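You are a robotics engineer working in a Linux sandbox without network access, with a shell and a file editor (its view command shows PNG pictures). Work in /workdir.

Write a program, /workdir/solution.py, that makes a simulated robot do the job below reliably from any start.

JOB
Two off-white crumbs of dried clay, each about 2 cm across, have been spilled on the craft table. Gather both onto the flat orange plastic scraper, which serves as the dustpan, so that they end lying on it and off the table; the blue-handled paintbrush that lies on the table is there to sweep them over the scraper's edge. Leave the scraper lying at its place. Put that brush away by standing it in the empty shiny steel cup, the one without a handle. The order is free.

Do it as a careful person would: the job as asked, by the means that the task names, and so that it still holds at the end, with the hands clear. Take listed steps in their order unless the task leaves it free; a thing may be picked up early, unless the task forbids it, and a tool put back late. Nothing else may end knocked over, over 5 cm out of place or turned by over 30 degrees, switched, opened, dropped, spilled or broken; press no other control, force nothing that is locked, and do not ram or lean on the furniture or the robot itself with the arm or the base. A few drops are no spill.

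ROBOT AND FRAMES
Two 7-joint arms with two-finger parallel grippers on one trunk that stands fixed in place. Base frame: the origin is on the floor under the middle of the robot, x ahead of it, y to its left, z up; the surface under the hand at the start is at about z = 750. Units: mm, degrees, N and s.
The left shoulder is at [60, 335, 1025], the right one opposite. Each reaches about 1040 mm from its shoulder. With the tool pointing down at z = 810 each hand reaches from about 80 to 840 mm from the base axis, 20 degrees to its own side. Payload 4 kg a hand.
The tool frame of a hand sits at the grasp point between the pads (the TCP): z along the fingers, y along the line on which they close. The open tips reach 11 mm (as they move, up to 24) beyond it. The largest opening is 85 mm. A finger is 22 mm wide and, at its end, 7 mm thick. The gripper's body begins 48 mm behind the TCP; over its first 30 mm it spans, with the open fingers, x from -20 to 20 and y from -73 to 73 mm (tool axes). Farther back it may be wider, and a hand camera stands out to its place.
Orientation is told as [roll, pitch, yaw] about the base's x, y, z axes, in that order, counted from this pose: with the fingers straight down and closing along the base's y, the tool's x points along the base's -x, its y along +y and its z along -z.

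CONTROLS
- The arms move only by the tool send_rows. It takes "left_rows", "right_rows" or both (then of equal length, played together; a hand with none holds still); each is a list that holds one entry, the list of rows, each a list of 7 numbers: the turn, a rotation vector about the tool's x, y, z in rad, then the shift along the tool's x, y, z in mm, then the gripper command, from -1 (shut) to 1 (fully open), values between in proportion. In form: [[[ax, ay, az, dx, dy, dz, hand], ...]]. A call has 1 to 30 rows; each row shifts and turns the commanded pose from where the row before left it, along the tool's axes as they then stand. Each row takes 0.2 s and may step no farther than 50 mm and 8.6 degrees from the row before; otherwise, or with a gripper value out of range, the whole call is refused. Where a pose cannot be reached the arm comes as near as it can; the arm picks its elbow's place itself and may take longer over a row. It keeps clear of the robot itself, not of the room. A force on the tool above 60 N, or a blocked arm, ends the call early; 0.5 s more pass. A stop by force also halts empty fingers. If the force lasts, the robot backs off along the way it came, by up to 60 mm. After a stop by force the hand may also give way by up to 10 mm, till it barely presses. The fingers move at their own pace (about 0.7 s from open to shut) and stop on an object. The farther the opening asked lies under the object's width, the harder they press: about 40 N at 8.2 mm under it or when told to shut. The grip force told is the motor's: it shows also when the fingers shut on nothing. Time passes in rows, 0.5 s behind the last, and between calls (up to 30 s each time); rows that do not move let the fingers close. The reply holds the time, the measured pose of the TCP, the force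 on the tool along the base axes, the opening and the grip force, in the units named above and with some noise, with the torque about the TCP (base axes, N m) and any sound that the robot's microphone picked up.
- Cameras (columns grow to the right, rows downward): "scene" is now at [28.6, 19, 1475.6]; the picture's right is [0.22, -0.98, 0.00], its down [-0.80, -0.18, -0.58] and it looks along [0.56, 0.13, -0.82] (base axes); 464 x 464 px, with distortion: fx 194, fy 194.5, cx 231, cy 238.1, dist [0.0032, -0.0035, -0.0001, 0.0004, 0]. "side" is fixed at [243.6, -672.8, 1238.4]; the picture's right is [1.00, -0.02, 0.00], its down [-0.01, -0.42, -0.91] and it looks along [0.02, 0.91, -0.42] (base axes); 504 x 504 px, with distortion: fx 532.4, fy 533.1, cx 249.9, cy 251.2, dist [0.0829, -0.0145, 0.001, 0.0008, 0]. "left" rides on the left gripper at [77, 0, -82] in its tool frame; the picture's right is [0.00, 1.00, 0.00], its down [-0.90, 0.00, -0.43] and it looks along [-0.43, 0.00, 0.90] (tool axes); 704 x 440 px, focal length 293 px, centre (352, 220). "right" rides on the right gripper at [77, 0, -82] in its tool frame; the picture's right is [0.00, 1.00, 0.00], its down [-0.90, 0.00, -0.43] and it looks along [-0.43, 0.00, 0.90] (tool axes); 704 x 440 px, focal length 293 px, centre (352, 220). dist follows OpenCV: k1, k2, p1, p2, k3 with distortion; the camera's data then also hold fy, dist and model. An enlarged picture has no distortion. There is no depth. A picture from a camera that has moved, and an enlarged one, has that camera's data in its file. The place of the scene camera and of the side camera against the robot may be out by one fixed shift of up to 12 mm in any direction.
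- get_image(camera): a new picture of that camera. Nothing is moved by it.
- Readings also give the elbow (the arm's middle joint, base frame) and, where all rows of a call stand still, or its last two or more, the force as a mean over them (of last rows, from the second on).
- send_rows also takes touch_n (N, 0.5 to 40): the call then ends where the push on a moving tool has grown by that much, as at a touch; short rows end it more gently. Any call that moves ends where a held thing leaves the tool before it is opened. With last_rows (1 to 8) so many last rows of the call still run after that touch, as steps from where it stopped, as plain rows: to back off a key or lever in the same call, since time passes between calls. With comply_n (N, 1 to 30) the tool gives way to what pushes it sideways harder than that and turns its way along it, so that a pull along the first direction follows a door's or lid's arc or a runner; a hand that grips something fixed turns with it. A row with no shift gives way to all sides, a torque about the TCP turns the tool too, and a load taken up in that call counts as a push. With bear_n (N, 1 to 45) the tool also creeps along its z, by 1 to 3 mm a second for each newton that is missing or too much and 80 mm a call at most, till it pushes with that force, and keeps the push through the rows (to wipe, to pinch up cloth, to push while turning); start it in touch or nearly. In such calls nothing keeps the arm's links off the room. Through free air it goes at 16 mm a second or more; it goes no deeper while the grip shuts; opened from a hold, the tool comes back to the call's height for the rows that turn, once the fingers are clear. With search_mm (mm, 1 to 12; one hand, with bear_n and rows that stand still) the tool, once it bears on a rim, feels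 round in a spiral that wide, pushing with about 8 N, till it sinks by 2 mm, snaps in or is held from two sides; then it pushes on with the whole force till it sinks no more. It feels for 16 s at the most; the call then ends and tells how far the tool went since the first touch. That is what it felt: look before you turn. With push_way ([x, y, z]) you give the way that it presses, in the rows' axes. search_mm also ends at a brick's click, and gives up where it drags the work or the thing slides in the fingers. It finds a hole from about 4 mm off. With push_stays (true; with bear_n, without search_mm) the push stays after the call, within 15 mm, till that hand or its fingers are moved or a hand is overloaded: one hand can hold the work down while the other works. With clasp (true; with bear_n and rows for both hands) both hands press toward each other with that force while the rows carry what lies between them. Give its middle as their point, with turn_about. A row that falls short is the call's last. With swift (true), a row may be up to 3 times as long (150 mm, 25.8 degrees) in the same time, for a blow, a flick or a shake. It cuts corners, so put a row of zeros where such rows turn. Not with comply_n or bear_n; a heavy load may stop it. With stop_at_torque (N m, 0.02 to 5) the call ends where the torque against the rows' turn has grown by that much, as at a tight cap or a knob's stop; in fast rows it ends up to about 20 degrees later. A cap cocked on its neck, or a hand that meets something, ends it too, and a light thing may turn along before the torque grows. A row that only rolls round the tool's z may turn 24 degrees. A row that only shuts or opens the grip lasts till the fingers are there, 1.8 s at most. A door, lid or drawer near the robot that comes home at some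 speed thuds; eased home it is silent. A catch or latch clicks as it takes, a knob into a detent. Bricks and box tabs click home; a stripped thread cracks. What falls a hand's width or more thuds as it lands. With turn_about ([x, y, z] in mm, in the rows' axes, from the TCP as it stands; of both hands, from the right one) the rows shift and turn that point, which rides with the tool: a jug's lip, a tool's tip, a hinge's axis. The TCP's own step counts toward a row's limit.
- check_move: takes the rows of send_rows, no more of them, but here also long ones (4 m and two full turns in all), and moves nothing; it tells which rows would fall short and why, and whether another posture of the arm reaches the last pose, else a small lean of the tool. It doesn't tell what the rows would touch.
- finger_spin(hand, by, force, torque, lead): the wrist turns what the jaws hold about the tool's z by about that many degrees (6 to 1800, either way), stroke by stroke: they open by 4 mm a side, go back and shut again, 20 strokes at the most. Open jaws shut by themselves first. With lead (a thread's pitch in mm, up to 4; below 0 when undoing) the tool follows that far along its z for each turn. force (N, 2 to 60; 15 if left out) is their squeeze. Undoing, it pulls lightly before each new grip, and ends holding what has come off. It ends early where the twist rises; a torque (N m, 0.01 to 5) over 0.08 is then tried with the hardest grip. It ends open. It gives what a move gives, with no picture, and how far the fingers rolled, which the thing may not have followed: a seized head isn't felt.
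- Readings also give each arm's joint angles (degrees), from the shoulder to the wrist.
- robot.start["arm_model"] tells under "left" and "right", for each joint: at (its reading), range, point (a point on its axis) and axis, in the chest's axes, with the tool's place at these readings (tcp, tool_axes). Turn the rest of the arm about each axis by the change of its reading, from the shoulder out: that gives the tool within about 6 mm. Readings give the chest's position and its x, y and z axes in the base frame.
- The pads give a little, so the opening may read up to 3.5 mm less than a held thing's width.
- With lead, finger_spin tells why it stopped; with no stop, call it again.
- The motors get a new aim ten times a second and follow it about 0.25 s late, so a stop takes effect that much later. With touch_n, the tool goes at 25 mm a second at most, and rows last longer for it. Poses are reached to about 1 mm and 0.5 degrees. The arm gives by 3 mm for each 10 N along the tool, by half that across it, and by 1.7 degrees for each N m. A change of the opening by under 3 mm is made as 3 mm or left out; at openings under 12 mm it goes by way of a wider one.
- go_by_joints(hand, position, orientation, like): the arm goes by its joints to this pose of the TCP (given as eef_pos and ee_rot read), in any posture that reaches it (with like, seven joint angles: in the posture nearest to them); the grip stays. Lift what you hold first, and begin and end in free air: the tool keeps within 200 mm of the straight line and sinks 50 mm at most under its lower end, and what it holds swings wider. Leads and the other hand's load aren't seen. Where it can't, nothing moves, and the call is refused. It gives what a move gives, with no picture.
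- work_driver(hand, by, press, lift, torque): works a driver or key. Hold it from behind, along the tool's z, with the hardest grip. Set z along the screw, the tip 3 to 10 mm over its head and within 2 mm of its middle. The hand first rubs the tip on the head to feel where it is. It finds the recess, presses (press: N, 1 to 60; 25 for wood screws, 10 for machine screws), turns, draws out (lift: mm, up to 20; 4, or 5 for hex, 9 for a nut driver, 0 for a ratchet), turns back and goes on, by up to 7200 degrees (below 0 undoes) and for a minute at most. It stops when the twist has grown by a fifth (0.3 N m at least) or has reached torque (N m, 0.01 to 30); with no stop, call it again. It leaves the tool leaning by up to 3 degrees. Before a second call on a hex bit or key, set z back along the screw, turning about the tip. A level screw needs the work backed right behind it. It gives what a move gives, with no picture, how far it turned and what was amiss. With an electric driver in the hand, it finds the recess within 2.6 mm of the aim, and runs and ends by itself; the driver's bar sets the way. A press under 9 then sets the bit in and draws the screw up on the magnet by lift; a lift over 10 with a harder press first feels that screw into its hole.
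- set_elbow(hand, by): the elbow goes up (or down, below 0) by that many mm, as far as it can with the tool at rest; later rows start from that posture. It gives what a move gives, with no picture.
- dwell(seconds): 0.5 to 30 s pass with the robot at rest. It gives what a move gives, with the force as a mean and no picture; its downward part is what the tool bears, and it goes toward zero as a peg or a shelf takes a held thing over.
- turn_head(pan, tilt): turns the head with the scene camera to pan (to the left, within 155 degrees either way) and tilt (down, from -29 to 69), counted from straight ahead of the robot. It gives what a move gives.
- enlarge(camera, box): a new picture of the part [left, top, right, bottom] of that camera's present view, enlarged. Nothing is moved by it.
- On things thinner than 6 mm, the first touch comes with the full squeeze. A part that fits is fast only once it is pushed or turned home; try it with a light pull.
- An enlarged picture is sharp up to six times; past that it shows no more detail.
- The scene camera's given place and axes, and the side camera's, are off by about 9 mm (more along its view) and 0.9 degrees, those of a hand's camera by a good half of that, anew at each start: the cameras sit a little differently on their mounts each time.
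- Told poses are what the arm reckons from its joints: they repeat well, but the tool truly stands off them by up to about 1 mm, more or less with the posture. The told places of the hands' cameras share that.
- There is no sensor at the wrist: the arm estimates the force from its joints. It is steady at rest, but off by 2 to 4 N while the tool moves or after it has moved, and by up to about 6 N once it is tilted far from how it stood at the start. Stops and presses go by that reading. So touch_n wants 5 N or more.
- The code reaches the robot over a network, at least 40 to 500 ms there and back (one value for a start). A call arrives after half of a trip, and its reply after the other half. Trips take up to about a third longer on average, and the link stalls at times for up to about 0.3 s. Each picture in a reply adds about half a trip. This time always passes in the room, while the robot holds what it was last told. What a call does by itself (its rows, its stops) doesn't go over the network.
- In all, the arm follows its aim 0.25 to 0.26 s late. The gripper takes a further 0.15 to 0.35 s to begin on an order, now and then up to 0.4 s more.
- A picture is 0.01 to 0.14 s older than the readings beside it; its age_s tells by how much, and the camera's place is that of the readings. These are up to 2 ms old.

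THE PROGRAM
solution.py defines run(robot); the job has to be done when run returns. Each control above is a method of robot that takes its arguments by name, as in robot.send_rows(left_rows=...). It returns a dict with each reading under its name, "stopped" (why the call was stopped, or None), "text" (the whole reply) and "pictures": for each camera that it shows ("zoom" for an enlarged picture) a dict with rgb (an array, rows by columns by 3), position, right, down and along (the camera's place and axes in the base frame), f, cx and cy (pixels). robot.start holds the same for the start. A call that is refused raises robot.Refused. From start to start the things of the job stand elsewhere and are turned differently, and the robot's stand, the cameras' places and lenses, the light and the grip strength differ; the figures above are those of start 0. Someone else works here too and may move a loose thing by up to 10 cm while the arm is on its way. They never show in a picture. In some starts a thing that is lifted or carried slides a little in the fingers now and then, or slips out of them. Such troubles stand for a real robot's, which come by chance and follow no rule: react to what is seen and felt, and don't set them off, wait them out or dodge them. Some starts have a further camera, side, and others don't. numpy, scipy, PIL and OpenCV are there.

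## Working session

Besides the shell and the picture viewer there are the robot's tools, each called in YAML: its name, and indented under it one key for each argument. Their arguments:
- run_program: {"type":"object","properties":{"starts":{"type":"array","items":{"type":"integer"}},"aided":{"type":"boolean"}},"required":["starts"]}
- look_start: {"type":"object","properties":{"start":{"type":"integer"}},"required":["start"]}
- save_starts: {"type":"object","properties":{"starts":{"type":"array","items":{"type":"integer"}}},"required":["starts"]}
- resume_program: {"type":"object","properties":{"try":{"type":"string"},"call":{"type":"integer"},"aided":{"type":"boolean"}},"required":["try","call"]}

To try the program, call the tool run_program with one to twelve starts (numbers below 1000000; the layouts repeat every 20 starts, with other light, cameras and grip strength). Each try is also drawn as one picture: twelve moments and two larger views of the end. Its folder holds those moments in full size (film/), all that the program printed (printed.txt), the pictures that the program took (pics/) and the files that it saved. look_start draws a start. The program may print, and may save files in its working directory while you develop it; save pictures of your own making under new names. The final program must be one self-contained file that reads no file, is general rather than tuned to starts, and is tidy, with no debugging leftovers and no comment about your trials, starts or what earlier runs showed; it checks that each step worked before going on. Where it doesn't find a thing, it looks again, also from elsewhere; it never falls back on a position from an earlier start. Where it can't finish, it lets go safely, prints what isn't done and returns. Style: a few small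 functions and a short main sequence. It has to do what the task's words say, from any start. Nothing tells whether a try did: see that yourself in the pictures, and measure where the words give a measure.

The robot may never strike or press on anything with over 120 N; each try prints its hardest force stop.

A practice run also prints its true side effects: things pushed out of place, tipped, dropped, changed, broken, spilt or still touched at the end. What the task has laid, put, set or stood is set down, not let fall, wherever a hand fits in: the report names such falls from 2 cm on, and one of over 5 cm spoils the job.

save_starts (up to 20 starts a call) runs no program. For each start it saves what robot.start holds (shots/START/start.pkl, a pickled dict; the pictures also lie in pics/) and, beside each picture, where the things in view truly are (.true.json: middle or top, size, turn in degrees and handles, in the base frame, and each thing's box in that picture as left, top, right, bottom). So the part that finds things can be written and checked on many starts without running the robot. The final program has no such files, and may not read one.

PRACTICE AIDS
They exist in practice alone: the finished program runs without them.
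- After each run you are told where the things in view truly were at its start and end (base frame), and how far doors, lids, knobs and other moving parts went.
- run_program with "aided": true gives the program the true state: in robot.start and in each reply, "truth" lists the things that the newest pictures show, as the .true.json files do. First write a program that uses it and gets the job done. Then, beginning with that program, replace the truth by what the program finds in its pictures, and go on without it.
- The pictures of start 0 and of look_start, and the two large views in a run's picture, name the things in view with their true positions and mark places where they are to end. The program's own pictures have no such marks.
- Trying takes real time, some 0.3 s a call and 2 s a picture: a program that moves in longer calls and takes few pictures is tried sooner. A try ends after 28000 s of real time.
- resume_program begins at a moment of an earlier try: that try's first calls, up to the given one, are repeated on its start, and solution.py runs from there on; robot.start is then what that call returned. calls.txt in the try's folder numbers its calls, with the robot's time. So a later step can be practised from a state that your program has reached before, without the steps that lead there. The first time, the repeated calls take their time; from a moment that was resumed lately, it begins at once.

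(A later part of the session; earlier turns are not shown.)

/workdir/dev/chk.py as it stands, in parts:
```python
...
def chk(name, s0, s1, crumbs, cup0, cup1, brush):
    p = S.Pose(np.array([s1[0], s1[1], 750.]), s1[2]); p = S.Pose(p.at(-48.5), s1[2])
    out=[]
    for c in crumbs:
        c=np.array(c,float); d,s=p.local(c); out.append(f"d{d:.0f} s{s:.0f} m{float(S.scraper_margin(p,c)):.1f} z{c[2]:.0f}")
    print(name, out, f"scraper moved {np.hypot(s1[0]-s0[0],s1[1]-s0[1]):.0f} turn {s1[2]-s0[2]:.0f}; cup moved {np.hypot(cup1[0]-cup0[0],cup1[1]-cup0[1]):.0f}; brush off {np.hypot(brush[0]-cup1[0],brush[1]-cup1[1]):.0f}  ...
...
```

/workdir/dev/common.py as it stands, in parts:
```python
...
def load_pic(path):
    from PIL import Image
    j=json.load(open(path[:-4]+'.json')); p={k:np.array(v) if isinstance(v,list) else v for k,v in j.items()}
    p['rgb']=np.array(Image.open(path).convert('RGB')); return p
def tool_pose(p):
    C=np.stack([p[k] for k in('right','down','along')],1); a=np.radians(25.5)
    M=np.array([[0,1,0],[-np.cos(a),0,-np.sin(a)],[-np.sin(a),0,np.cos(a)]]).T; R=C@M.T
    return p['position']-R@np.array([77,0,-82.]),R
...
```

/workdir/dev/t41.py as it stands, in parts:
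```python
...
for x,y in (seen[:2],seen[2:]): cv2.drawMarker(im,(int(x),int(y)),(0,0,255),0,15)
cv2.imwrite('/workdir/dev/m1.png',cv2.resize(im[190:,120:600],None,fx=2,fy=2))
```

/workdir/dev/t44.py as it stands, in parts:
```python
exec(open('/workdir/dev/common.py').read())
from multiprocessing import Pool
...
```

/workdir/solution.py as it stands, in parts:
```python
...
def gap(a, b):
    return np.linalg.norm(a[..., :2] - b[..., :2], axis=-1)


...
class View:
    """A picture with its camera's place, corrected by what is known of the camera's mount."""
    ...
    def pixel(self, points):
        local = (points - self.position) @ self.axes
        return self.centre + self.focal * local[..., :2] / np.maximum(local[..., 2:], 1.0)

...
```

run_program:
  starts: [214117,325232,436351,547466,658573,769694,870715,981836,192958,203079,314180,425201]

```text
start 214117: the program ran to its end; ended at 363 s after 218 calls; force stops 0; side effects: none; picture: runs/066_start214117/film.png
truly, at the start (base frame, mm): blue paintbrush middle [312.0, -79.0, 754.0], turned -99.0 degrees; clay crumb middle [411.0, -24.0, 757.0], turned -151.0 degrees; orange plastic scraper middle [501.0, -48.0, 751.0], turned -7.0 degrees; clay crumb middle [271.0, -209.0, 756.0], turned 19.0 degrees; steel tool cup middle [460.0, 317.0, 795.0], turned -25.0 degrees; clay berry pot middle [613.0, -228.0, 775.0], turned 170.0 degrees; crumpled tissue middle [632.0, 176.0, 760.0]; peach clay ball middle [612.0, 311.0, 765.0]; clay pebble pot middle [619.0, -284.0, 775.0], turned 130.0 degrees; checked drying tray middle [610.0, -240.0, 754.0], turned 90.0 degrees; white clay disc middle [648.0, 233.0, 754.0]; small wire coil middle [614.0, 308.0, 755.0], turned 90.0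 degrees
truly, at the end (base frame, mm): blue paintbrush middle [455.0, 338.0, 825.0], turned 106.0 degrees; clay crumb middle [497.0, -46.0, 759.0], turned -90.0 degrees; orange plastic scraper middle [503.0, -49.0, 751.0], turned -6.0 degrees; clay crumb middle [474.0, -37.0, 758.0], turned -98.0 degrees; steel tool cup middle [460.0, 317.0, 795.0], turned -25.0 degrees; pink needle tool middle [300.0, 649.0, 753.0], turned 90.0 degrees; clear clay press plate middle [518.0, 625.0, 767.0], turned 98.0 degrees; grey work tile middle [550.0, -600.0, 753.0], turned 85.0 degrees; patterned mug middle [520.0, 464.0, 797.0], turned 150.0 degrees; unpainted puppy figurine middle [588.0, -450.0, 776.0], turned 100.0 degrees; thick wire coil middle [642.0, 682.0, 755.0], turned 90.0 degrees; sealed white clay pack middle [631.0, 520.0, 757.0]; white paint tube middle [540.0, 898.0, 751.0], turned 85.0 degrees; sky blue paint tube middle [579.0, 898.0, 751.0], turned 85.0 degrees
truly, parts that move: long-nose pliers handle turns from 0 (shut) to 14 (open) degrees: -0 at the start, -0 to -0 on the way, -0 at the end

start 325232: the program ran to its end; ended at 440 s after 288 calls; force stops 0; side effects: none; picture: runs/066_start325232/film.png
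truly, at the start (base frame, mm): blue paintbrush middle [506.0, -321.0, 754.0], turned -97.0 degrees; clay crumb middle [528.0, 182.0, 757.0], turned -56.0 degrees; orange plastic scraper middle [324.0, -356.0, 751.0], turned -122.0 degrees; clay crumb middle [311.0, -26.0, 756.0], turned -2.0 degrees; steel tool cup middle [607.0, 214.0, 795.0], turned 94.0 degrees; clay berry pot middle [713.0, -278.0, 775.0], turned 170.0 degrees; clay pebble pot middle [719.0, -334.0, 775.0], turned 130.0 degrees; checked drying tray middle [710.0, -290.0, 754.0], turned 90.0 degrees; clay flower pot middle [725.0, -390.0, 775.0], turned 90.0 degrees; peach clay ball middle [712.0, 261.0, 765.0]; patterned mug middle [620.0, 414.0, 797.0], turned 150.0 degrees; crumpled tissue middle [732.0, 126.0, 760.0]; small wire coil middle [714.0, 258.0, 755.0], turned 90.0 degrees; white clay disc middle [748.0, 183.0, 754.0]; unpainted puppy figurine middle [688.0, -500.0, 776.0], turned 100.0 degrees; red clay punch middle [727.0, 317.0, 763.0], turned 90.0 degrees
truly, at the end (base frame, mm): blue paintbrush middle [614.0, 245.0, 837.0], turned 75.0 degrees; clay crumb middle [345.0, -330.0, 759.0], turned -35.0 degrees; orange plastic scraper middle [324.0, -357.0, 751.0], turned -122.0 degrees; clay crumb middle [327.0, -353.0, 758.0], turned -49.0 degrees; steel tool cup middle [607.0, 215.0, 795.0], turned 94.0 degrees; pink needle tool middle [400.0, 599.0, 753.0], turned 90.0 degrees; clear clay press plate middle [618.0, 575.0, 767.0], turned 98.0 degrees; grey work tile middle [650.0, -650.0, 753.0], turned 85.0 degrees; patterned mug middle [620.0, 414.0, 797.0], turned 150.0 degrees
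truly, parts that move: round-nose pliers handle turns from 0 (shut) to 17 (open) degrees: -0 at the start, -0 to -0 on the way, -0 at the end; long-nose pliers handle turns from 0 (shut) to 14 (open) degrees: -0 at the start, -0 to -0 on the way, -0 at the end; spray button slides from 0 (shut) to 4 (open) mm: -0 at the start, -0 to -0 on the way, -0 at the end

start 436351: the program ran to its end; ended at 453 s after 316 calls; force stops 0; side effects: none; picture: runs/066_start436351/film.png
truly, at the start (base frame, mm): blue paintbrush middle [323.0, 84.0, 754.0], turned 101.0 degrees; clay crumb middle [436.0, -118.0, 757.0], turned 171.0 degrees; orange plastic scraper middle [505.0, -215.0, 751.0], turned 3.0 degrees; clay crumb middle [481.0, -331.0, 756.0], turned 11.0 degrees; steel tool cup middle [552.0, 0.0, 795.0], turned 94.0 degrees; peach clay ball middle [662.0, 211.0, 765.0]; crumpled tissue middle [682.0, 76.0, 760.0]; small wire coil middle [664.0, 208.0, 755.0], turned 90.0 degrees; patterned mug middle [570.0, 364.0, 797.0], turned 150.0 degrees; white clay disc middle [698.0, 133.0, 754.0]; red clay punch middle [677.0, 267.0, 763.0], turned 90.0 degrees; yellow clay punch middle [672.0, 278.0, 763.0], turned 90.0 degrees; small clear box middle [675.0, 272.0, 759.0], turned 125.0 degrees; clay pebble pot middle [669.0, -384.0, 775.0], turned 130.0 degrees; clay berry pot middle [663.0, -328.0, 775.0], turned 170.0 degrees; clay flower pot middle [675.0, -440.0, 775.0], turned 90.0 degrees
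truly, at the end (base frame, mm): blue paintbrush middle [574.0, -23.0, 837.0], turned -45.0 degrees; clay crumb middle [506.0, -216.0, 759.0], turned 12.0 degrees; orange plastic scraper middle [510.0, -217.0, 751.0], turned 1.0 degrees; clay crumb middle [473.0, -220.0, 758.0], turned 81.0 degrees; steel tool cup middle [552.0, 0.0, 795.0], turned 94.0 degrees; pink needle tool middle [350.0, 549.0, 753.0], turned 90.0 degrees; clear clay press plate middle [568.0, 525.0, 767.0], turned 98.0 degrees; grey work tile middle [600.0, -700.0, 753.0], turned 85.0 degrees; unpainted puppy figurine middle [638.0, -550.0, 776.0], turned 100.0 degrees; white paint tube middle [590.0, 798.0, 751.0], turned 85.0 degrees; sky blue paint tube middle [629.0, 798.0, 751.0], turned 85.0 degrees; patterned mug middle [570.0, 364.0, 797.0], turned 150.0 degrees; thick wire coil middle [692.0, 582.0, 755.0], turned 90.0 degrees
truly, parts that move: long-nose pliers handle turns from 0 (shut) to 14 (open) degrees: -0 at the start, -0 to -0 on the way, -0 at the end

start 547466: the program ran to its end; ended at 425 s after 251 calls; force stops 0; side effects: none; picture: runs/066_start547466/film.png
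truly, at the start (base frame, mm): blue paintbrush middle [366.0, 219.0, 754.0], turned 97.0 degrees; clay crumb middle [238.0, 38.0, 757.0], turned 176.0 degrees; orange plastic scraper middle [278.0, -201.0, 751.0], turned -18.0 degrees; clay crumb middle [268.0, 128.0, 756.0], turned 148.0 degrees; steel tool cup middle [475.0, 248.0, 795.0], turned 131.0 degrees; crumpled tissue middle [632.0, 126.0, 760.0]; patterned mug middle [520.0, 413.0, 797.0], turned 150.0 degrees; black saucepan middle [755.0, -71.0, 817.0], turned -36.0 degrees; white tile middle [688.0, -28.0, 755.0], turned 93.0 degrees
truly, at the end (base frame, mm): blue paintbrush middle [479.0, 268.0, 825.0], turned 79.0 degrees; clay crumb middle [269.0, -200.0, 759.0], turned 8.0 degrees; orange plastic scraper middle [279.0, -203.0, 751.0], turned -18.0 degrees; clay crumb middle [242.0, -201.0, 758.0], turned -147.0 degrees; steel tool cup middle [475.0, 248.0, 795.0], turned 131.0 degrees; pink needle tool middle [300.0, 599.0, 753.0], turned 90.0 degrees; clear clay press plate middle [518.0, 575.0, 767.0], turned 98.0 degrees; grey work tile middle [550.0, -650.0, 753.0], turned 85.0 degrees; unpainted puppy figurine middle [588.0, -500.0, 776.0], turned 100.0 degrees; patterned mug middle [520.0, 413.0, 797.0], turned 150.0 degrees; white paint tube middle [540.0, 848.0, 751.0], turned 85.0 degrees; thick wire coil middle [642.0, 632.0, 755.0], turned 90.0 degrees; sky blue paint tube middle [579.0, 848.0, 751.0], turned 85.0 degrees; sealed white clay pack middle [632.0, 469.0, 757.0]; cobalt paint tube middle [618.0, 848.0, 751.0], turned 85.0 degrees
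truly, parts that move: long-nose pliers handle turns from 0 (shut) to 14 (open) degrees: -0 at the start, -0 to -0 on the way, -0 at the end; spray button slides from 0 (shut) to 4 (open) mm: -0 at the start, -0 to -0 on the way, -0 at the end

start 658573: the program ran to its end; ended at 268 s after 182 calls; force stops 0; side effects: none; picture: runs/066_start658573/film.png
truly, at the start (base frame, mm): blue paintbrush middle [520.0, 33.0, 754.0], turned 6.0 degrees; clay crumb middle [360.0, 139.0, 757.0], turned -133.0 degrees; orange plastic scraper middle [356.0, -123.0, 751.0], turned 114.0 degrees; clay crumb middle [441.0, -156.0, 756.0], turned 87.0 degrees; steel tool cup middle [546.0, 253.0, 795.0], turned -54.0 degrees; patterned mug middle [620.0, 414.0, 797.0], turned 150.0 degrees; peach clay ball middle [712.0, 261.0, 765.0]; small wire coil middle [714.0, 258.0, 755.0], turned 90.0 degrees; yellow clay punch middle [722.0, 328.0, 763.0], turned 90.0 degrees; red clay punch middle [727.0, 317.0, 763.0], turned 90.0 degrees; small clear box middle [725.0, 322.0, 759.0], turned 125.0 degrees; white clay disc middle [748.0, 183.0, 754.0]; crumpled tissue middle [732.0, 126.0, 760.0]; long-nose pliers handle middle [774.0, 344.0, 755.0], turned to -0.0 degrees (shut 0.0, open 14.0); clay berry pot middle [713.0, -278.0, 775.0], turned 170.0 degrees; short pink modelling tool middle [794.0, 263.0, 754.0], turned 96.0 degrees
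truly, at the end (base frame, mm): blue paintbrush middle [543.0, 274.0, 825.0], turned 104.0 degrees; clay crumb middle [363.0, -158.0, 759.0], turned -171.0 degrees; orange plastic scraper middle [358.0, -124.0, 751.0], turned 114.0 degrees; clay crumb middle [356.0, -128.0, 758.0], turned -25.0 degrees; steel tool cup middle [546.0, 253.0, 795.0], turned -54.0 degrees; pink needle tool middle [400.0, 599.0, 753.0], turned 90.0 degrees; clear clay press plate middle [618.0, 575.0, 767.0], turned 98.0 degrees; grey work tile middle [650.0, -650.0, 753.0], turned 85.0 degrees; patterned mug middle [620.0, 414.0, 797.0], turned 150.0 degrees
truly, parts that move: long-nose pliers handle turns from 0 (shut) to 14 (open) degrees: -0 at the start, -0 to -0 on the way, -0 at the end

start 769694: the program ran to its end; ended at 254 s after 182 calls; force stops 0; side effects: none; picture: runs/066_start769694/film.png
truly, at the start (base frame, mm): blue paintbrush middle [345.0, 95.0, 754.0], turned 123.0 degrees; clay crumb middle [333.0, -60.0, 757.0], turned 142.0 degrees; orange plastic scraper middle [529.0, -231.0, 751.0], turned 88.0 degrees; clay crumb middle [531.0, -343.0, 756.0], turned -6.0 degrees; steel tool cup middle [582.0, 200.0, 795.0], turned 104.0 degrees; patterned mug middle [620.0, 364.0, 797.0], turned 150.0 degrees; peach clay ball middle [712.0, 211.0, 765.0]; small wire coil middle [714.0, 208.0, 755.0], turned 90.0 degrees; crumpled tissue middle [732.0, 76.0, 760.0]; yellow clay punch middle [722.0, 278.0, 763.0], turned 90.0 degrees; red clay punch middle [727.0, 267.0, 763.0], turned 90.0 degrees; small clear box middle [725.0, 272.0, 759.0], turned 125.0 degrees; white clay disc middle [748.0, 133.0, 754.0]
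truly, at the end (base frame, mm): blue paintbrush middle [613.0, 193.0, 837.0], turned -15.0 degrees; clay crumb middle [527.0, -270.0, 759.0], turned -144.0 degrees; orange plastic scraper middle [530.0, -233.0, 751.0], turned 88.0 degrees; clay crumb middle [529.0, -239.0, 758.0], turned -43.0 degrees; steel tool cup middle [582.0, 200.0, 795.0], turned 104.0 degrees; pink needle tool middle [400.0, 549.0, 753.0], turned 90.0 degrees; clear clay press plate middle [618.0, 525.0, 767.0], turned 98.0 degrees; grey work tile middle [650.0, -700.0, 753.0], turned 85.0 degrees; white paint tube middle [640.0, 798.0, 751.0], turned 85.0 degrees; unpainted puppy figurine middle [688.0, -550.0, 776.0], turned 100.0 degrees
truly, parts that move: long-nose pliers handle turns from 0 (shut) to 14 (open) degrees: -0 at the start, -0 to -0 on the way, -0 at the end

start 870715: the program ran to its end; ended at 275 s after 194 calls; force stops 0; side effects: none; picture: runs/066_start870715/film.png
truly, at the start (base frame, mm): blue paintbrush middle [567.0, 30.0, 754.0], turned 114.0 degrees; clay crumb middle [359.0, -43.0, 757.0], turned -152.0 degrees; orange plastic scraper middle [507.0, -402.0, 751.0], turned -70.0 degrees; clay crumb middle [328.0, -296.0, 756.0], turned 84.0 degrees; steel tool cup middle [570.0, 180.0, 795.0], turned 90.0 degrees
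truly, at the end (base frame, mm): blue paintbrush middle [579.0, 199.0, 825.0], turned 63.0 degrees; clay crumb middle [488.0, -377.0, 759.0], turned 130.0 degrees; orange plastic scraper middle [507.0, -403.0, 751.0], turned -70.0 degrees; clay crumb middle [504.0, -393.0, 759.0], turned -4.0 degrees; steel tool cup middle [570.0, 180.0, 795.0], turned 90.0 degrees; pink needle tool middle [350.0, 599.0, 753.0], turned 90.0 degrees; clear clay press plate middle [568.0, 575.0, 767.0], turned 98.0 degrees; grey work tile middle [600.0, -650.0, 753.0], turned 85.0 degrees; patterned mug middle [570.0, 414.0, 797.0], turned 150.0 degrees; unpainted puppy figurine middle [638.0, -500.0, 776.0], turned 100.0 degrees; white paint tube middle [590.0, 848.0, 751.0], turned 85.0 degrees; thick wire coil middle [692.0, 632.0, 755.0], turned 90.0 degrees
truly, parts that move: long-nose pliers handle turns from 0 (shut) to 14 (open) degrees: -0 at the start, -0 to -0 on the way, -0 at the end; round-nose pliers handle turns from 0 (shut) to 17 (open) degrees: -0 at the start, -0 to -0 on the way, -0 at the end; spray button slides from 0 (shut) to 4 (open) mm: -0 at the start, -0 to -0 on the way, -0 at the end

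start 981836: the program ran to its end; ended at 452 s after 284 calls; force stops 0; side effects: none; picture: runs/066_start981836/film.png
truly, at the start (base frame, mm): blue paintbrush middle [390.0, 1.0, 754.0], turned 105.0 degrees; clay crumb middle [553.0, -270.0, 757.0], turned -112.0 degrees; orange plastic scraper middle [559.0, -65.0, 751.0], turned 171.0 degrees; clay crumb middle [250.0, -142.0, 756.0], turned -167.0 degrees; steel tool cup middle [485.0, 56.0, 795.0], turned 56.0 degrees; clay berry pot middle [663.0, -328.0, 775.0], turned 170.0 degrees; clay pebble pot middle [669.0, -384.0, 775.0], turned 130.0 degrees; checked drying tray middle [660.0, -340.0, 754.0], turned 90.0 degrees; clay flower pot middle [675.0, -440.0, 775.0], turned 90.0 degrees; unpainted puppy figurine middle [638.0, -550.0, 776.0], turned 100.0 degrees; crumpled tissue middle [682.0, 76.0, 760.0]; peach clay ball middle [662.0, 211.0, 765.0]
truly, at the end (base frame, mm): blue paintbrush middle [474.0, 73.0, 825.0], turned 120.0 degrees; clay crumb middle [561.0, -66.0, 759.0], turned -56.0 degrees; orange plastic scraper middle [556.0, -64.0, 751.0], turned 171.0 degrees; clay crumb middle [592.0, -66.0, 758.0], turned 49.0 degrees; steel tool cup middle [485.0, 56.0, 795.0], turned 56.0 degrees; pink needle tool middle [350.0, 549.0, 753.0], turned 90.0 degrees; clear clay press plate middle [568.0, 525.0, 767.0], turned 98.0 degrees; grey work tile middle [600.0, -700.0, 753.0], turned 85.0 degrees; unpainted puppy figurine middle [638.0, -550.0, 776.0], turned 100.0 degrees; white paint tube middle [590.0, 798.0, 751.0], turned 85.0 degrees; sky blue paint tube middle [629.0, 798.0, 751.0], turned 85.0 degrees; patterned mug middle [570.0, 364.0, 797.0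], turned 150.0 degrees; thick wire coil middle [692.0, 582.0, 755.0], turned 90.0 degrees

start 192958: the program ran to its end; ended at 276 s after 194 calls; force stops 0; side effects: none; picture: runs/066_start192958/film.png
truly, at the start (base frame, mm): blue paintbrush middle [357.0, 92.0, 754.0], turned -163.0 degrees; clay crumb middle [620.0, -108.0, 757.0], turned 5.0 degrees; orange plastic scraper middle [387.0, -203.0, 751.0], turned 162.0 degrees; clay crumb middle [540.0, -106.0, 756.0], turned -59.0 degrees; steel tool cup middle [578.0, 94.0, 795.0], turned -171.0 degrees; patterned mug middle [620.0, 413.0, 797.0], turned 150.0 degrees; peach clay ball middle [712.0, 260.0, 765.0]; small wire coil middle [714.0, 258.0, 755.0], turned 90.0 degrees; crumpled tissue middle [732.0, 126.0, 760.0]
truly, at the end (base frame, mm): blue paintbrush middle [596.0, 80.0, 825.0], turned -28.0 degrees; clay crumb middle [418.0, -207.0, 759.0], turned 68.0 degrees; orange plastic scraper middle [387.0, -204.0, 751.0], turned 162.0 degrees; clay crumb middle [390.0, -204.0, 758.0], turned -144.0 degrees; steel tool cup middle [579.0, 93.0, 795.0], turned -170.0 degrees; pink needle tool middle [400.0, 599.0, 753.0], turned 90.0 degrees; clear clay press plate middle [618.0, 575.0, 767.0], turned 98.0 degrees; grey work tile middle [650.0, -650.0, 753.0], turned 85.0 degrees; patterned mug middle [620.0, 413.0, 797.0], turned 150.0 degrees; unpainted puppy figurine middle [688.0, -500.0, 776.0], turned 100.0 degrees

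start 203079: the program ran to its end; ended at 360 s after 228 calls; force stops 0; side effects: none; picture: runs/066_start203079/film.png
truly, at the start (base frame, mm): blue paintbrush middle [359.0, 141.0, 754.0], turned 91.0 degrees; clay crumb middle [488.0, 199.0, 757.0], turned -147.0 degrees; orange plastic scraper middle [309.0, -187.0, 751.0], turned 123.0 degrees; clay crumb middle [261.0, 92.0, 756.0], turned 123.0 degrees; steel tool cup middle [549.0, 73.0, 795.0], turned 171.0 degrees; patterned mug middle [570.0, 413.0, 797.0], turned 150.0 degrees; clay berry pot middle [663.0, -278.0, 775.0], turned 170.0 degrees
truly, at the end (base frame, mm): blue paintbrush middle [567.0, 60.0, 825.0], turned -30.0 degrees; clay crumb middle [326.0, -218.0, 759.0], turned -114.0 degrees; orange plastic scraper middle [309.0, -188.0, 751.0], turned 122.0 degrees; clay crumb middle [313.0, -195.0, 758.0], turned -48.0 degrees; steel tool cup middle [550.0, 73.0, 795.0], turned 171.0 degrees; pink needle tool middle [350.0, 599.0, 753.0], turned 90.0 degrees; clear clay press plate middle [568.0, 575.0, 767.0], turned 98.0 degrees; grey work tile middle [600.0, -650.0, 753.0], turned 85.0 degrees; patterned mug middle [570.0, 413.0, 797.0], turned 150.0 degrees; unpainted puppy figurine middle [638.0, -500.0, 776.0], turned 100.0 degrees; white paint tube middle [590.0, 848.0, 751.0], turned 85.0 degrees; thick wire coil middle [692.0, 632.0, 755.0], turned 90.0 degrees
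truly, parts that move: long-nose pliers handle turns from 0 (shut) to 14 (open) degrees: -0 at the start, -0 to -0 on the way, -0 at the end; spray button slides from 0 (shut) to 4 (open) mm: -0 at the start, -0 to -0 on the way, -0 at the end

start 314180: the program ran to its end; ended at 338 s after 248 calls; force stops 0; side effects: none; picture: runs/066_start314180/film.png
truly, at the start (base frame, mm): blue paintbrush middle [463.0, 31.0, 754.0], turned -80.0 degrees; clay crumb middle [350.0, 45.0, 757.0], turned -141.0 degrees; orange plastic scraper middle [351.0, -141.0, 751.0], turned 57.0 degrees; clay crumb middle [344.0, 93.0, 756.0], turned -99.0 degrees; steel tool cup middle [475.0, 196.0, 795.0], turned -116.0 degrees; patterned mug middle [570.0, 464.0, 797.0], turned 150.0 degrees; peach clay ball middle [662.0, 311.0, 765.0]; small wire coil middle [664.0, 308.0, 755.0], turned 90.0 degrees; yellow clay punch middle [672.0, 378.0, 763.0], turned 90.0 degrees; red clay punch middle [677.0, 367.0, 763.0], turned 90.0 degrees; small clear box middle [675.0, 372.0, 759.0], turned 125.0 degrees; crumpled tissue middle [682.0, 176.0, 760.0]; white clay disc middle [698.0, 233.0, 754.0]; clay berry pot middle [663.0, -228.0, 775.0], turned 170.0 degrees; short pink modelling tool middle [744.0, 312.0, 754.0], turned 96.0 degrees; long-nose pliers handle middle [724.0, 394.0, 755.0], turned to -0.0 degrees (shut 0.0, open 14.0)
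truly, at the end (base frame, mm): blue paintbrush middle [459.0, 224.0, 837.0], turned 120.0 degrees; clay crumb middle [353.0, -141.0, 759.0], turned 114.0 degrees; orange plastic scraper middle [356.0, -139.0, 751.0], turned 53.0 degrees; clay crumb middle [337.0, -163.0, 758.0], turned 50.0 degrees; steel tool cup middle [475.0, 196.0, 795.0], turned -116.0 degrees; pink needle tool middle [350.0, 649.0, 753.0], turned 90.0 degrees; clear clay press plate middle [568.0, 625.0, 767.0], turned 98.0 degrees; grey work tile middle [600.0, -600.0, 753.0], turned 85.0 degrees; patterned mug middle [570.0, 464.0, 797.0], turned 150.0 degrees; unpainted puppy figurine middle [638.0, -450.0, 776.0], turned 100.0 degrees; thick wire coil middle [692.0, 682.0, 755.0], turned 90.0 degrees; sealed white clay pack middle [681.0, 520.0, 757.0]
truly, parts that move: long-nose pliers handle turns from 0 (shut) to 14 (open) degrees: -0 at the start, -0 to -0 on the way, -0 at the end

start 425201: the program ran to its end; ended at 442 s after 247 calls; force stops 0; side effects: none; picture: runs/066_start425201/film.png
truly, at the start (base frame, mm): blue paintbrush middle [482.0, -94.0, 754.0], turned 81.0 degrees; clay crumb middle [327.0, 32.0, 757.0], turned -106.0 degrees; orange plastic scraper middle [317.0, -197.0, 751.0], turned 87.0 degrees; clay crumb middle [376.0, -63.0, 756.0], turned 173.0 degrees; steel tool cup middle [509.0, 185.0, 795.0], turned 128.0 degrees; peach clay ball middle [662.0, 210.0, 765.0]; patterned mug middle [570.0, 363.0, 797.0], turned 150.0 degrees; small wire coil middle [664.0, 208.0, 755.0], turned 90.0 degrees; crumpled tissue middle [682.0, 76.0, 760.0]; white clay disc middle [698.0, 133.0, 754.0]; red clay punch middle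 [678.0, 266.0, 763.0], turned 90.0 degrees; yellow clay punch middle [673.0, 278.0, 763.0], turned 90.0 degrees; small clear box middle [675.0, 272.0, 759.0], turned 125.0 degrees
truly, at the end (base frame, mm): blue paintbrush middle [495.0, 201.0, 825.0], turned 120.0 degrees; clay crumb middle [312.0, -224.0, 759.0], turned -155.0 degrees; orange plastic scraper middle [318.0, -196.0, 751.0], turned 87.0 degrees; clay crumb middle [319.0, -203.0, 758.0], turned 166.0 degrees; steel tool cup middle [509.0, 185.0, 795.0], turned 128.0 degrees; pink needle tool middle [350.0, 549.0, 753.0], turned 90.0 degrees; clear clay press plate middle [568.0, 525.0, 767.0], turned 98.0 degrees; grey work tile middle [600.0, -700.0, 753.0], turned 85.0 degrees; unpainted puppy figurine middle [638.0, -550.0, 776.0], turned 100.0 degrees; white paint tube middle [590.0, 798.0, 751.0], turned 85.0 degrees; sky blue paint tube middle [629.0, 798.0, 751.0], turned 85.0 degrees; patterned mug middle [570.0, 363.0, 797.0], turned 150.0 degrees; thick wire coil middle [692.0, 582.0, 755.0], turned 90.0 degrees
truly, parts that move: long-nose pliers handle turns from 0 (shut) to 14 (open) degrees: -0 at the start, -0 to -0 on the way, -0 at the end
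```

```bash
cd /workdir; cmp solution.py dev/final_066.py && echo same; cat runs/066_*/printed.txt; python - <<'E'
import sys; sys.path.insert(0,'dev')
from chk import chk
chk(214117,(501,-48,-7),(503,-49,-6),[(497,-46,759),(474,-37,758)],(460,317),(460,317),(455,338,825))
chk(325232,(324,-356,-122),(324,-357,-122),[(345,-330,759),(327,-353,758)],(607,214),(607,215),(614,245,837))
chk(436351,(505,-215,3),(510,-217,1),[(506,-216,759),(473,-220,758)],(552,0),(552,0),(574,-23,837))
chk(547466,(278,-201,-18),(279,-203,-18),[(269,-200,759),(242,-201,758)],(475,248),(475,248),(479,268,825))
chk(658573,(356,-123,114),(358,-124,114),[(363,-158,759),(356,-128,758)],(546,253),(546,253),(543,274,825))
chk(769694,(529,-231,88),(530,-233,88),[(527,-270,759),(529,-239,758)],(582,200),(582,200),(613,193,837))
chk(870715,(507,-402,-70),(507,-403,-70),[(488,-377,759),(504,-393,759)],(570,180),(570,180),(579,199,825))
chk(981836,(559,-65,171),(556,-64,171),[(561,-66,759),(592,-66,758)],(485,56),(485,56),(474,73,825))
chk(192958,(387,-203,162),(387,-204,162),[(418,-207,759),(390,-204,758)],(578,94),(579,93),(596,80,825))
chk(203079,(309,-187,123),(309,-188,122),[(326,-218,759),(313,-195,758)],(549,73),(550,73),(567,60,825))
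chk(314180,(351,-141,57),(356,-139,53),[(353,-141,759),(337,-163,758)],(475,196),(475,196),(459,224,837))
chk(425201,(317,-197,87),(318,-196,87),[(312,-224,759),(319,-203,758)],(509,185),(509,185),(495,201,825))
E
cat > dev/t45.py <<'E'
exec(open('/workdir/dev/common.py').read())
ends={214117:((503,-49),(460,317)),325232:((324,-357),(607,215)),436351:((510,-217),(552,0)),547466:((279,-203),(475,248)),658573:((358,-124),(546,253)),769694:((530,-233),(582,200)),870715:((507,-403),(570,180)),981836:((556,-64),(485,56)),192958:((387,-204),(579,93)),203079:((309,-188),(550,73)),314180:((356,-139),(475,196)),425201:((318,-196),(509,185))}
rows=[[],[]]
def crop(f,p,r):
    P=load_pic(f); v=View(P,np.zeros(4)); x,y=v.pixel(p); s=r*v.focal/((p-v.position)@v.axes[:,2])
    M=np.array([[100/s,0,100-x*100/s],[0,100/s,100-y*100/s]]); return cv2.warpAffine(P['rgb'][...,::-1].copy(),M,(200,200))
for st,(s,c) in ends.items():
    fs=sorted(glob.glob(f'/workdir/runs/066_start{st}/pics/*.png'),key=lambda f:int(os.path.basename(f).split('_')[0]))[4:]
    s=np.array([*s,752.]); best=None
    for f in fs:
        P=load_pic(f); pos,ax=tool_pose(P)
        if abs(pos[2]-860)<6 or abs(pos[2]-910)<6:
            if gap(pos,s)<115 and abs(ax[2,2]+np.cos(np.radians(15)))<.01: best=f
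    a=crop(best,s,70); cv2.putText(a,str(st),(3,14),0,.5,(255,0,0),1); rows[0].append(a); rows[1].append(crop(fs[-1],np.array([*c,840.]),95))
cv2.imwrite('/workdir/dev/m1.png',np.vstack([np.hstack(r[i:i+6]) for i in (0,6) for r in rows]))
E
python dev/t45.py
```

```text
same
214117 ['d42 s2 m5.0 z759', 'd18 s9 m5.2 z758'] scraper moved 2 turn 1; cup moved 0; brush off 22 z825
325232 ['d14 s4 m12.2 z759', 'd44 s0 m7.0 z758'] scraper moved 1 turn 0; cup moved 1; brush off 31 z837
436351 ['d45 s1 m6.4 z759', 'd11 s-2 m11.5 z758'] scraper moved 5 turn -2; cup moved 0; brush off 32 z837
547466 ['d38 s-0 m7.2 z759', 'd13 s-10 m8.2 z758'] scraper moved 2 turn 0; cup moved 0; brush off 20 z825
658573 ['d15 s9 m6.8 z759', 'd46 s3 m4.1 z758'] scraper moved 2 turn 0; cup moved 0; brush off 21 z825
769694 ['d11 s2 m11.4 z759', 'd42 s1 m6.5 z758'] scraper moved 2 turn 0; cup moved 0; brush off 32 z837
870715 ['d18 s-9 m5.7 z759', 'd38 s1 m6.9 z759'] scraper moved 1 turn 0; cup moved 0; brush off 21 z825
981836 ['d43 s1 m6.2 z759', 'd13 s-4 m12.6 z758'] scraper moved 3 turn 0; cup moved 0; brush off 20 z825
192958 ['d18 s-7 m7.2 z759', 'd46 s-1 m6.6 z758'] scraper moved 1 turn 0; cup moved 1; brush off 21 z825
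203079 ['d14 s1 m14.0 z759', 'd40 s0 m6.9 z758'] scraper moved 1 turn -1; cup moved 1; brush off 21 z825
314180 ['d45 s1 m6.3 z759', 'd18 s1 m12.2 z758'] scraper moved 5 turn -4; cup moved 0; brush off 32 z837
425201 ['d20 s5 m7.6 z759', 'd42 s-1 m5.9 z758'] scraper moved 1 turn 0; cup moved 0; brush off 21 z825
```

View /workdir/dev/m1.png

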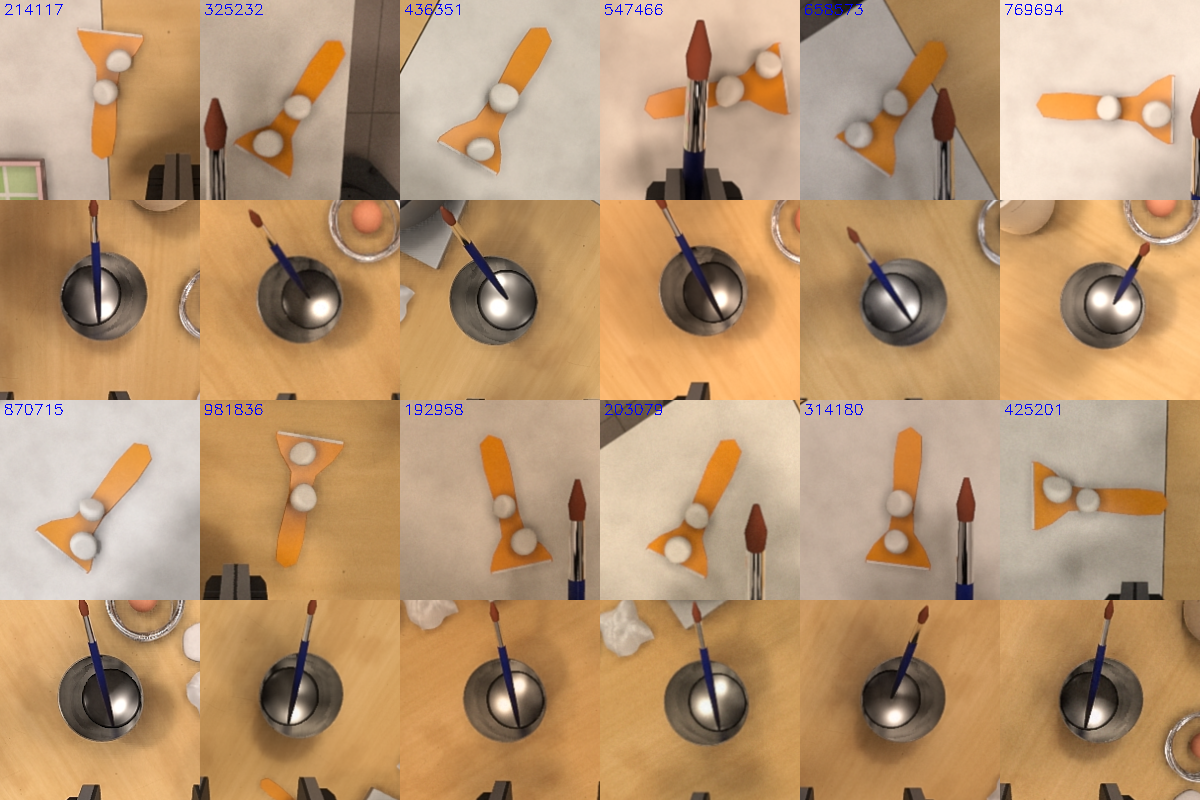

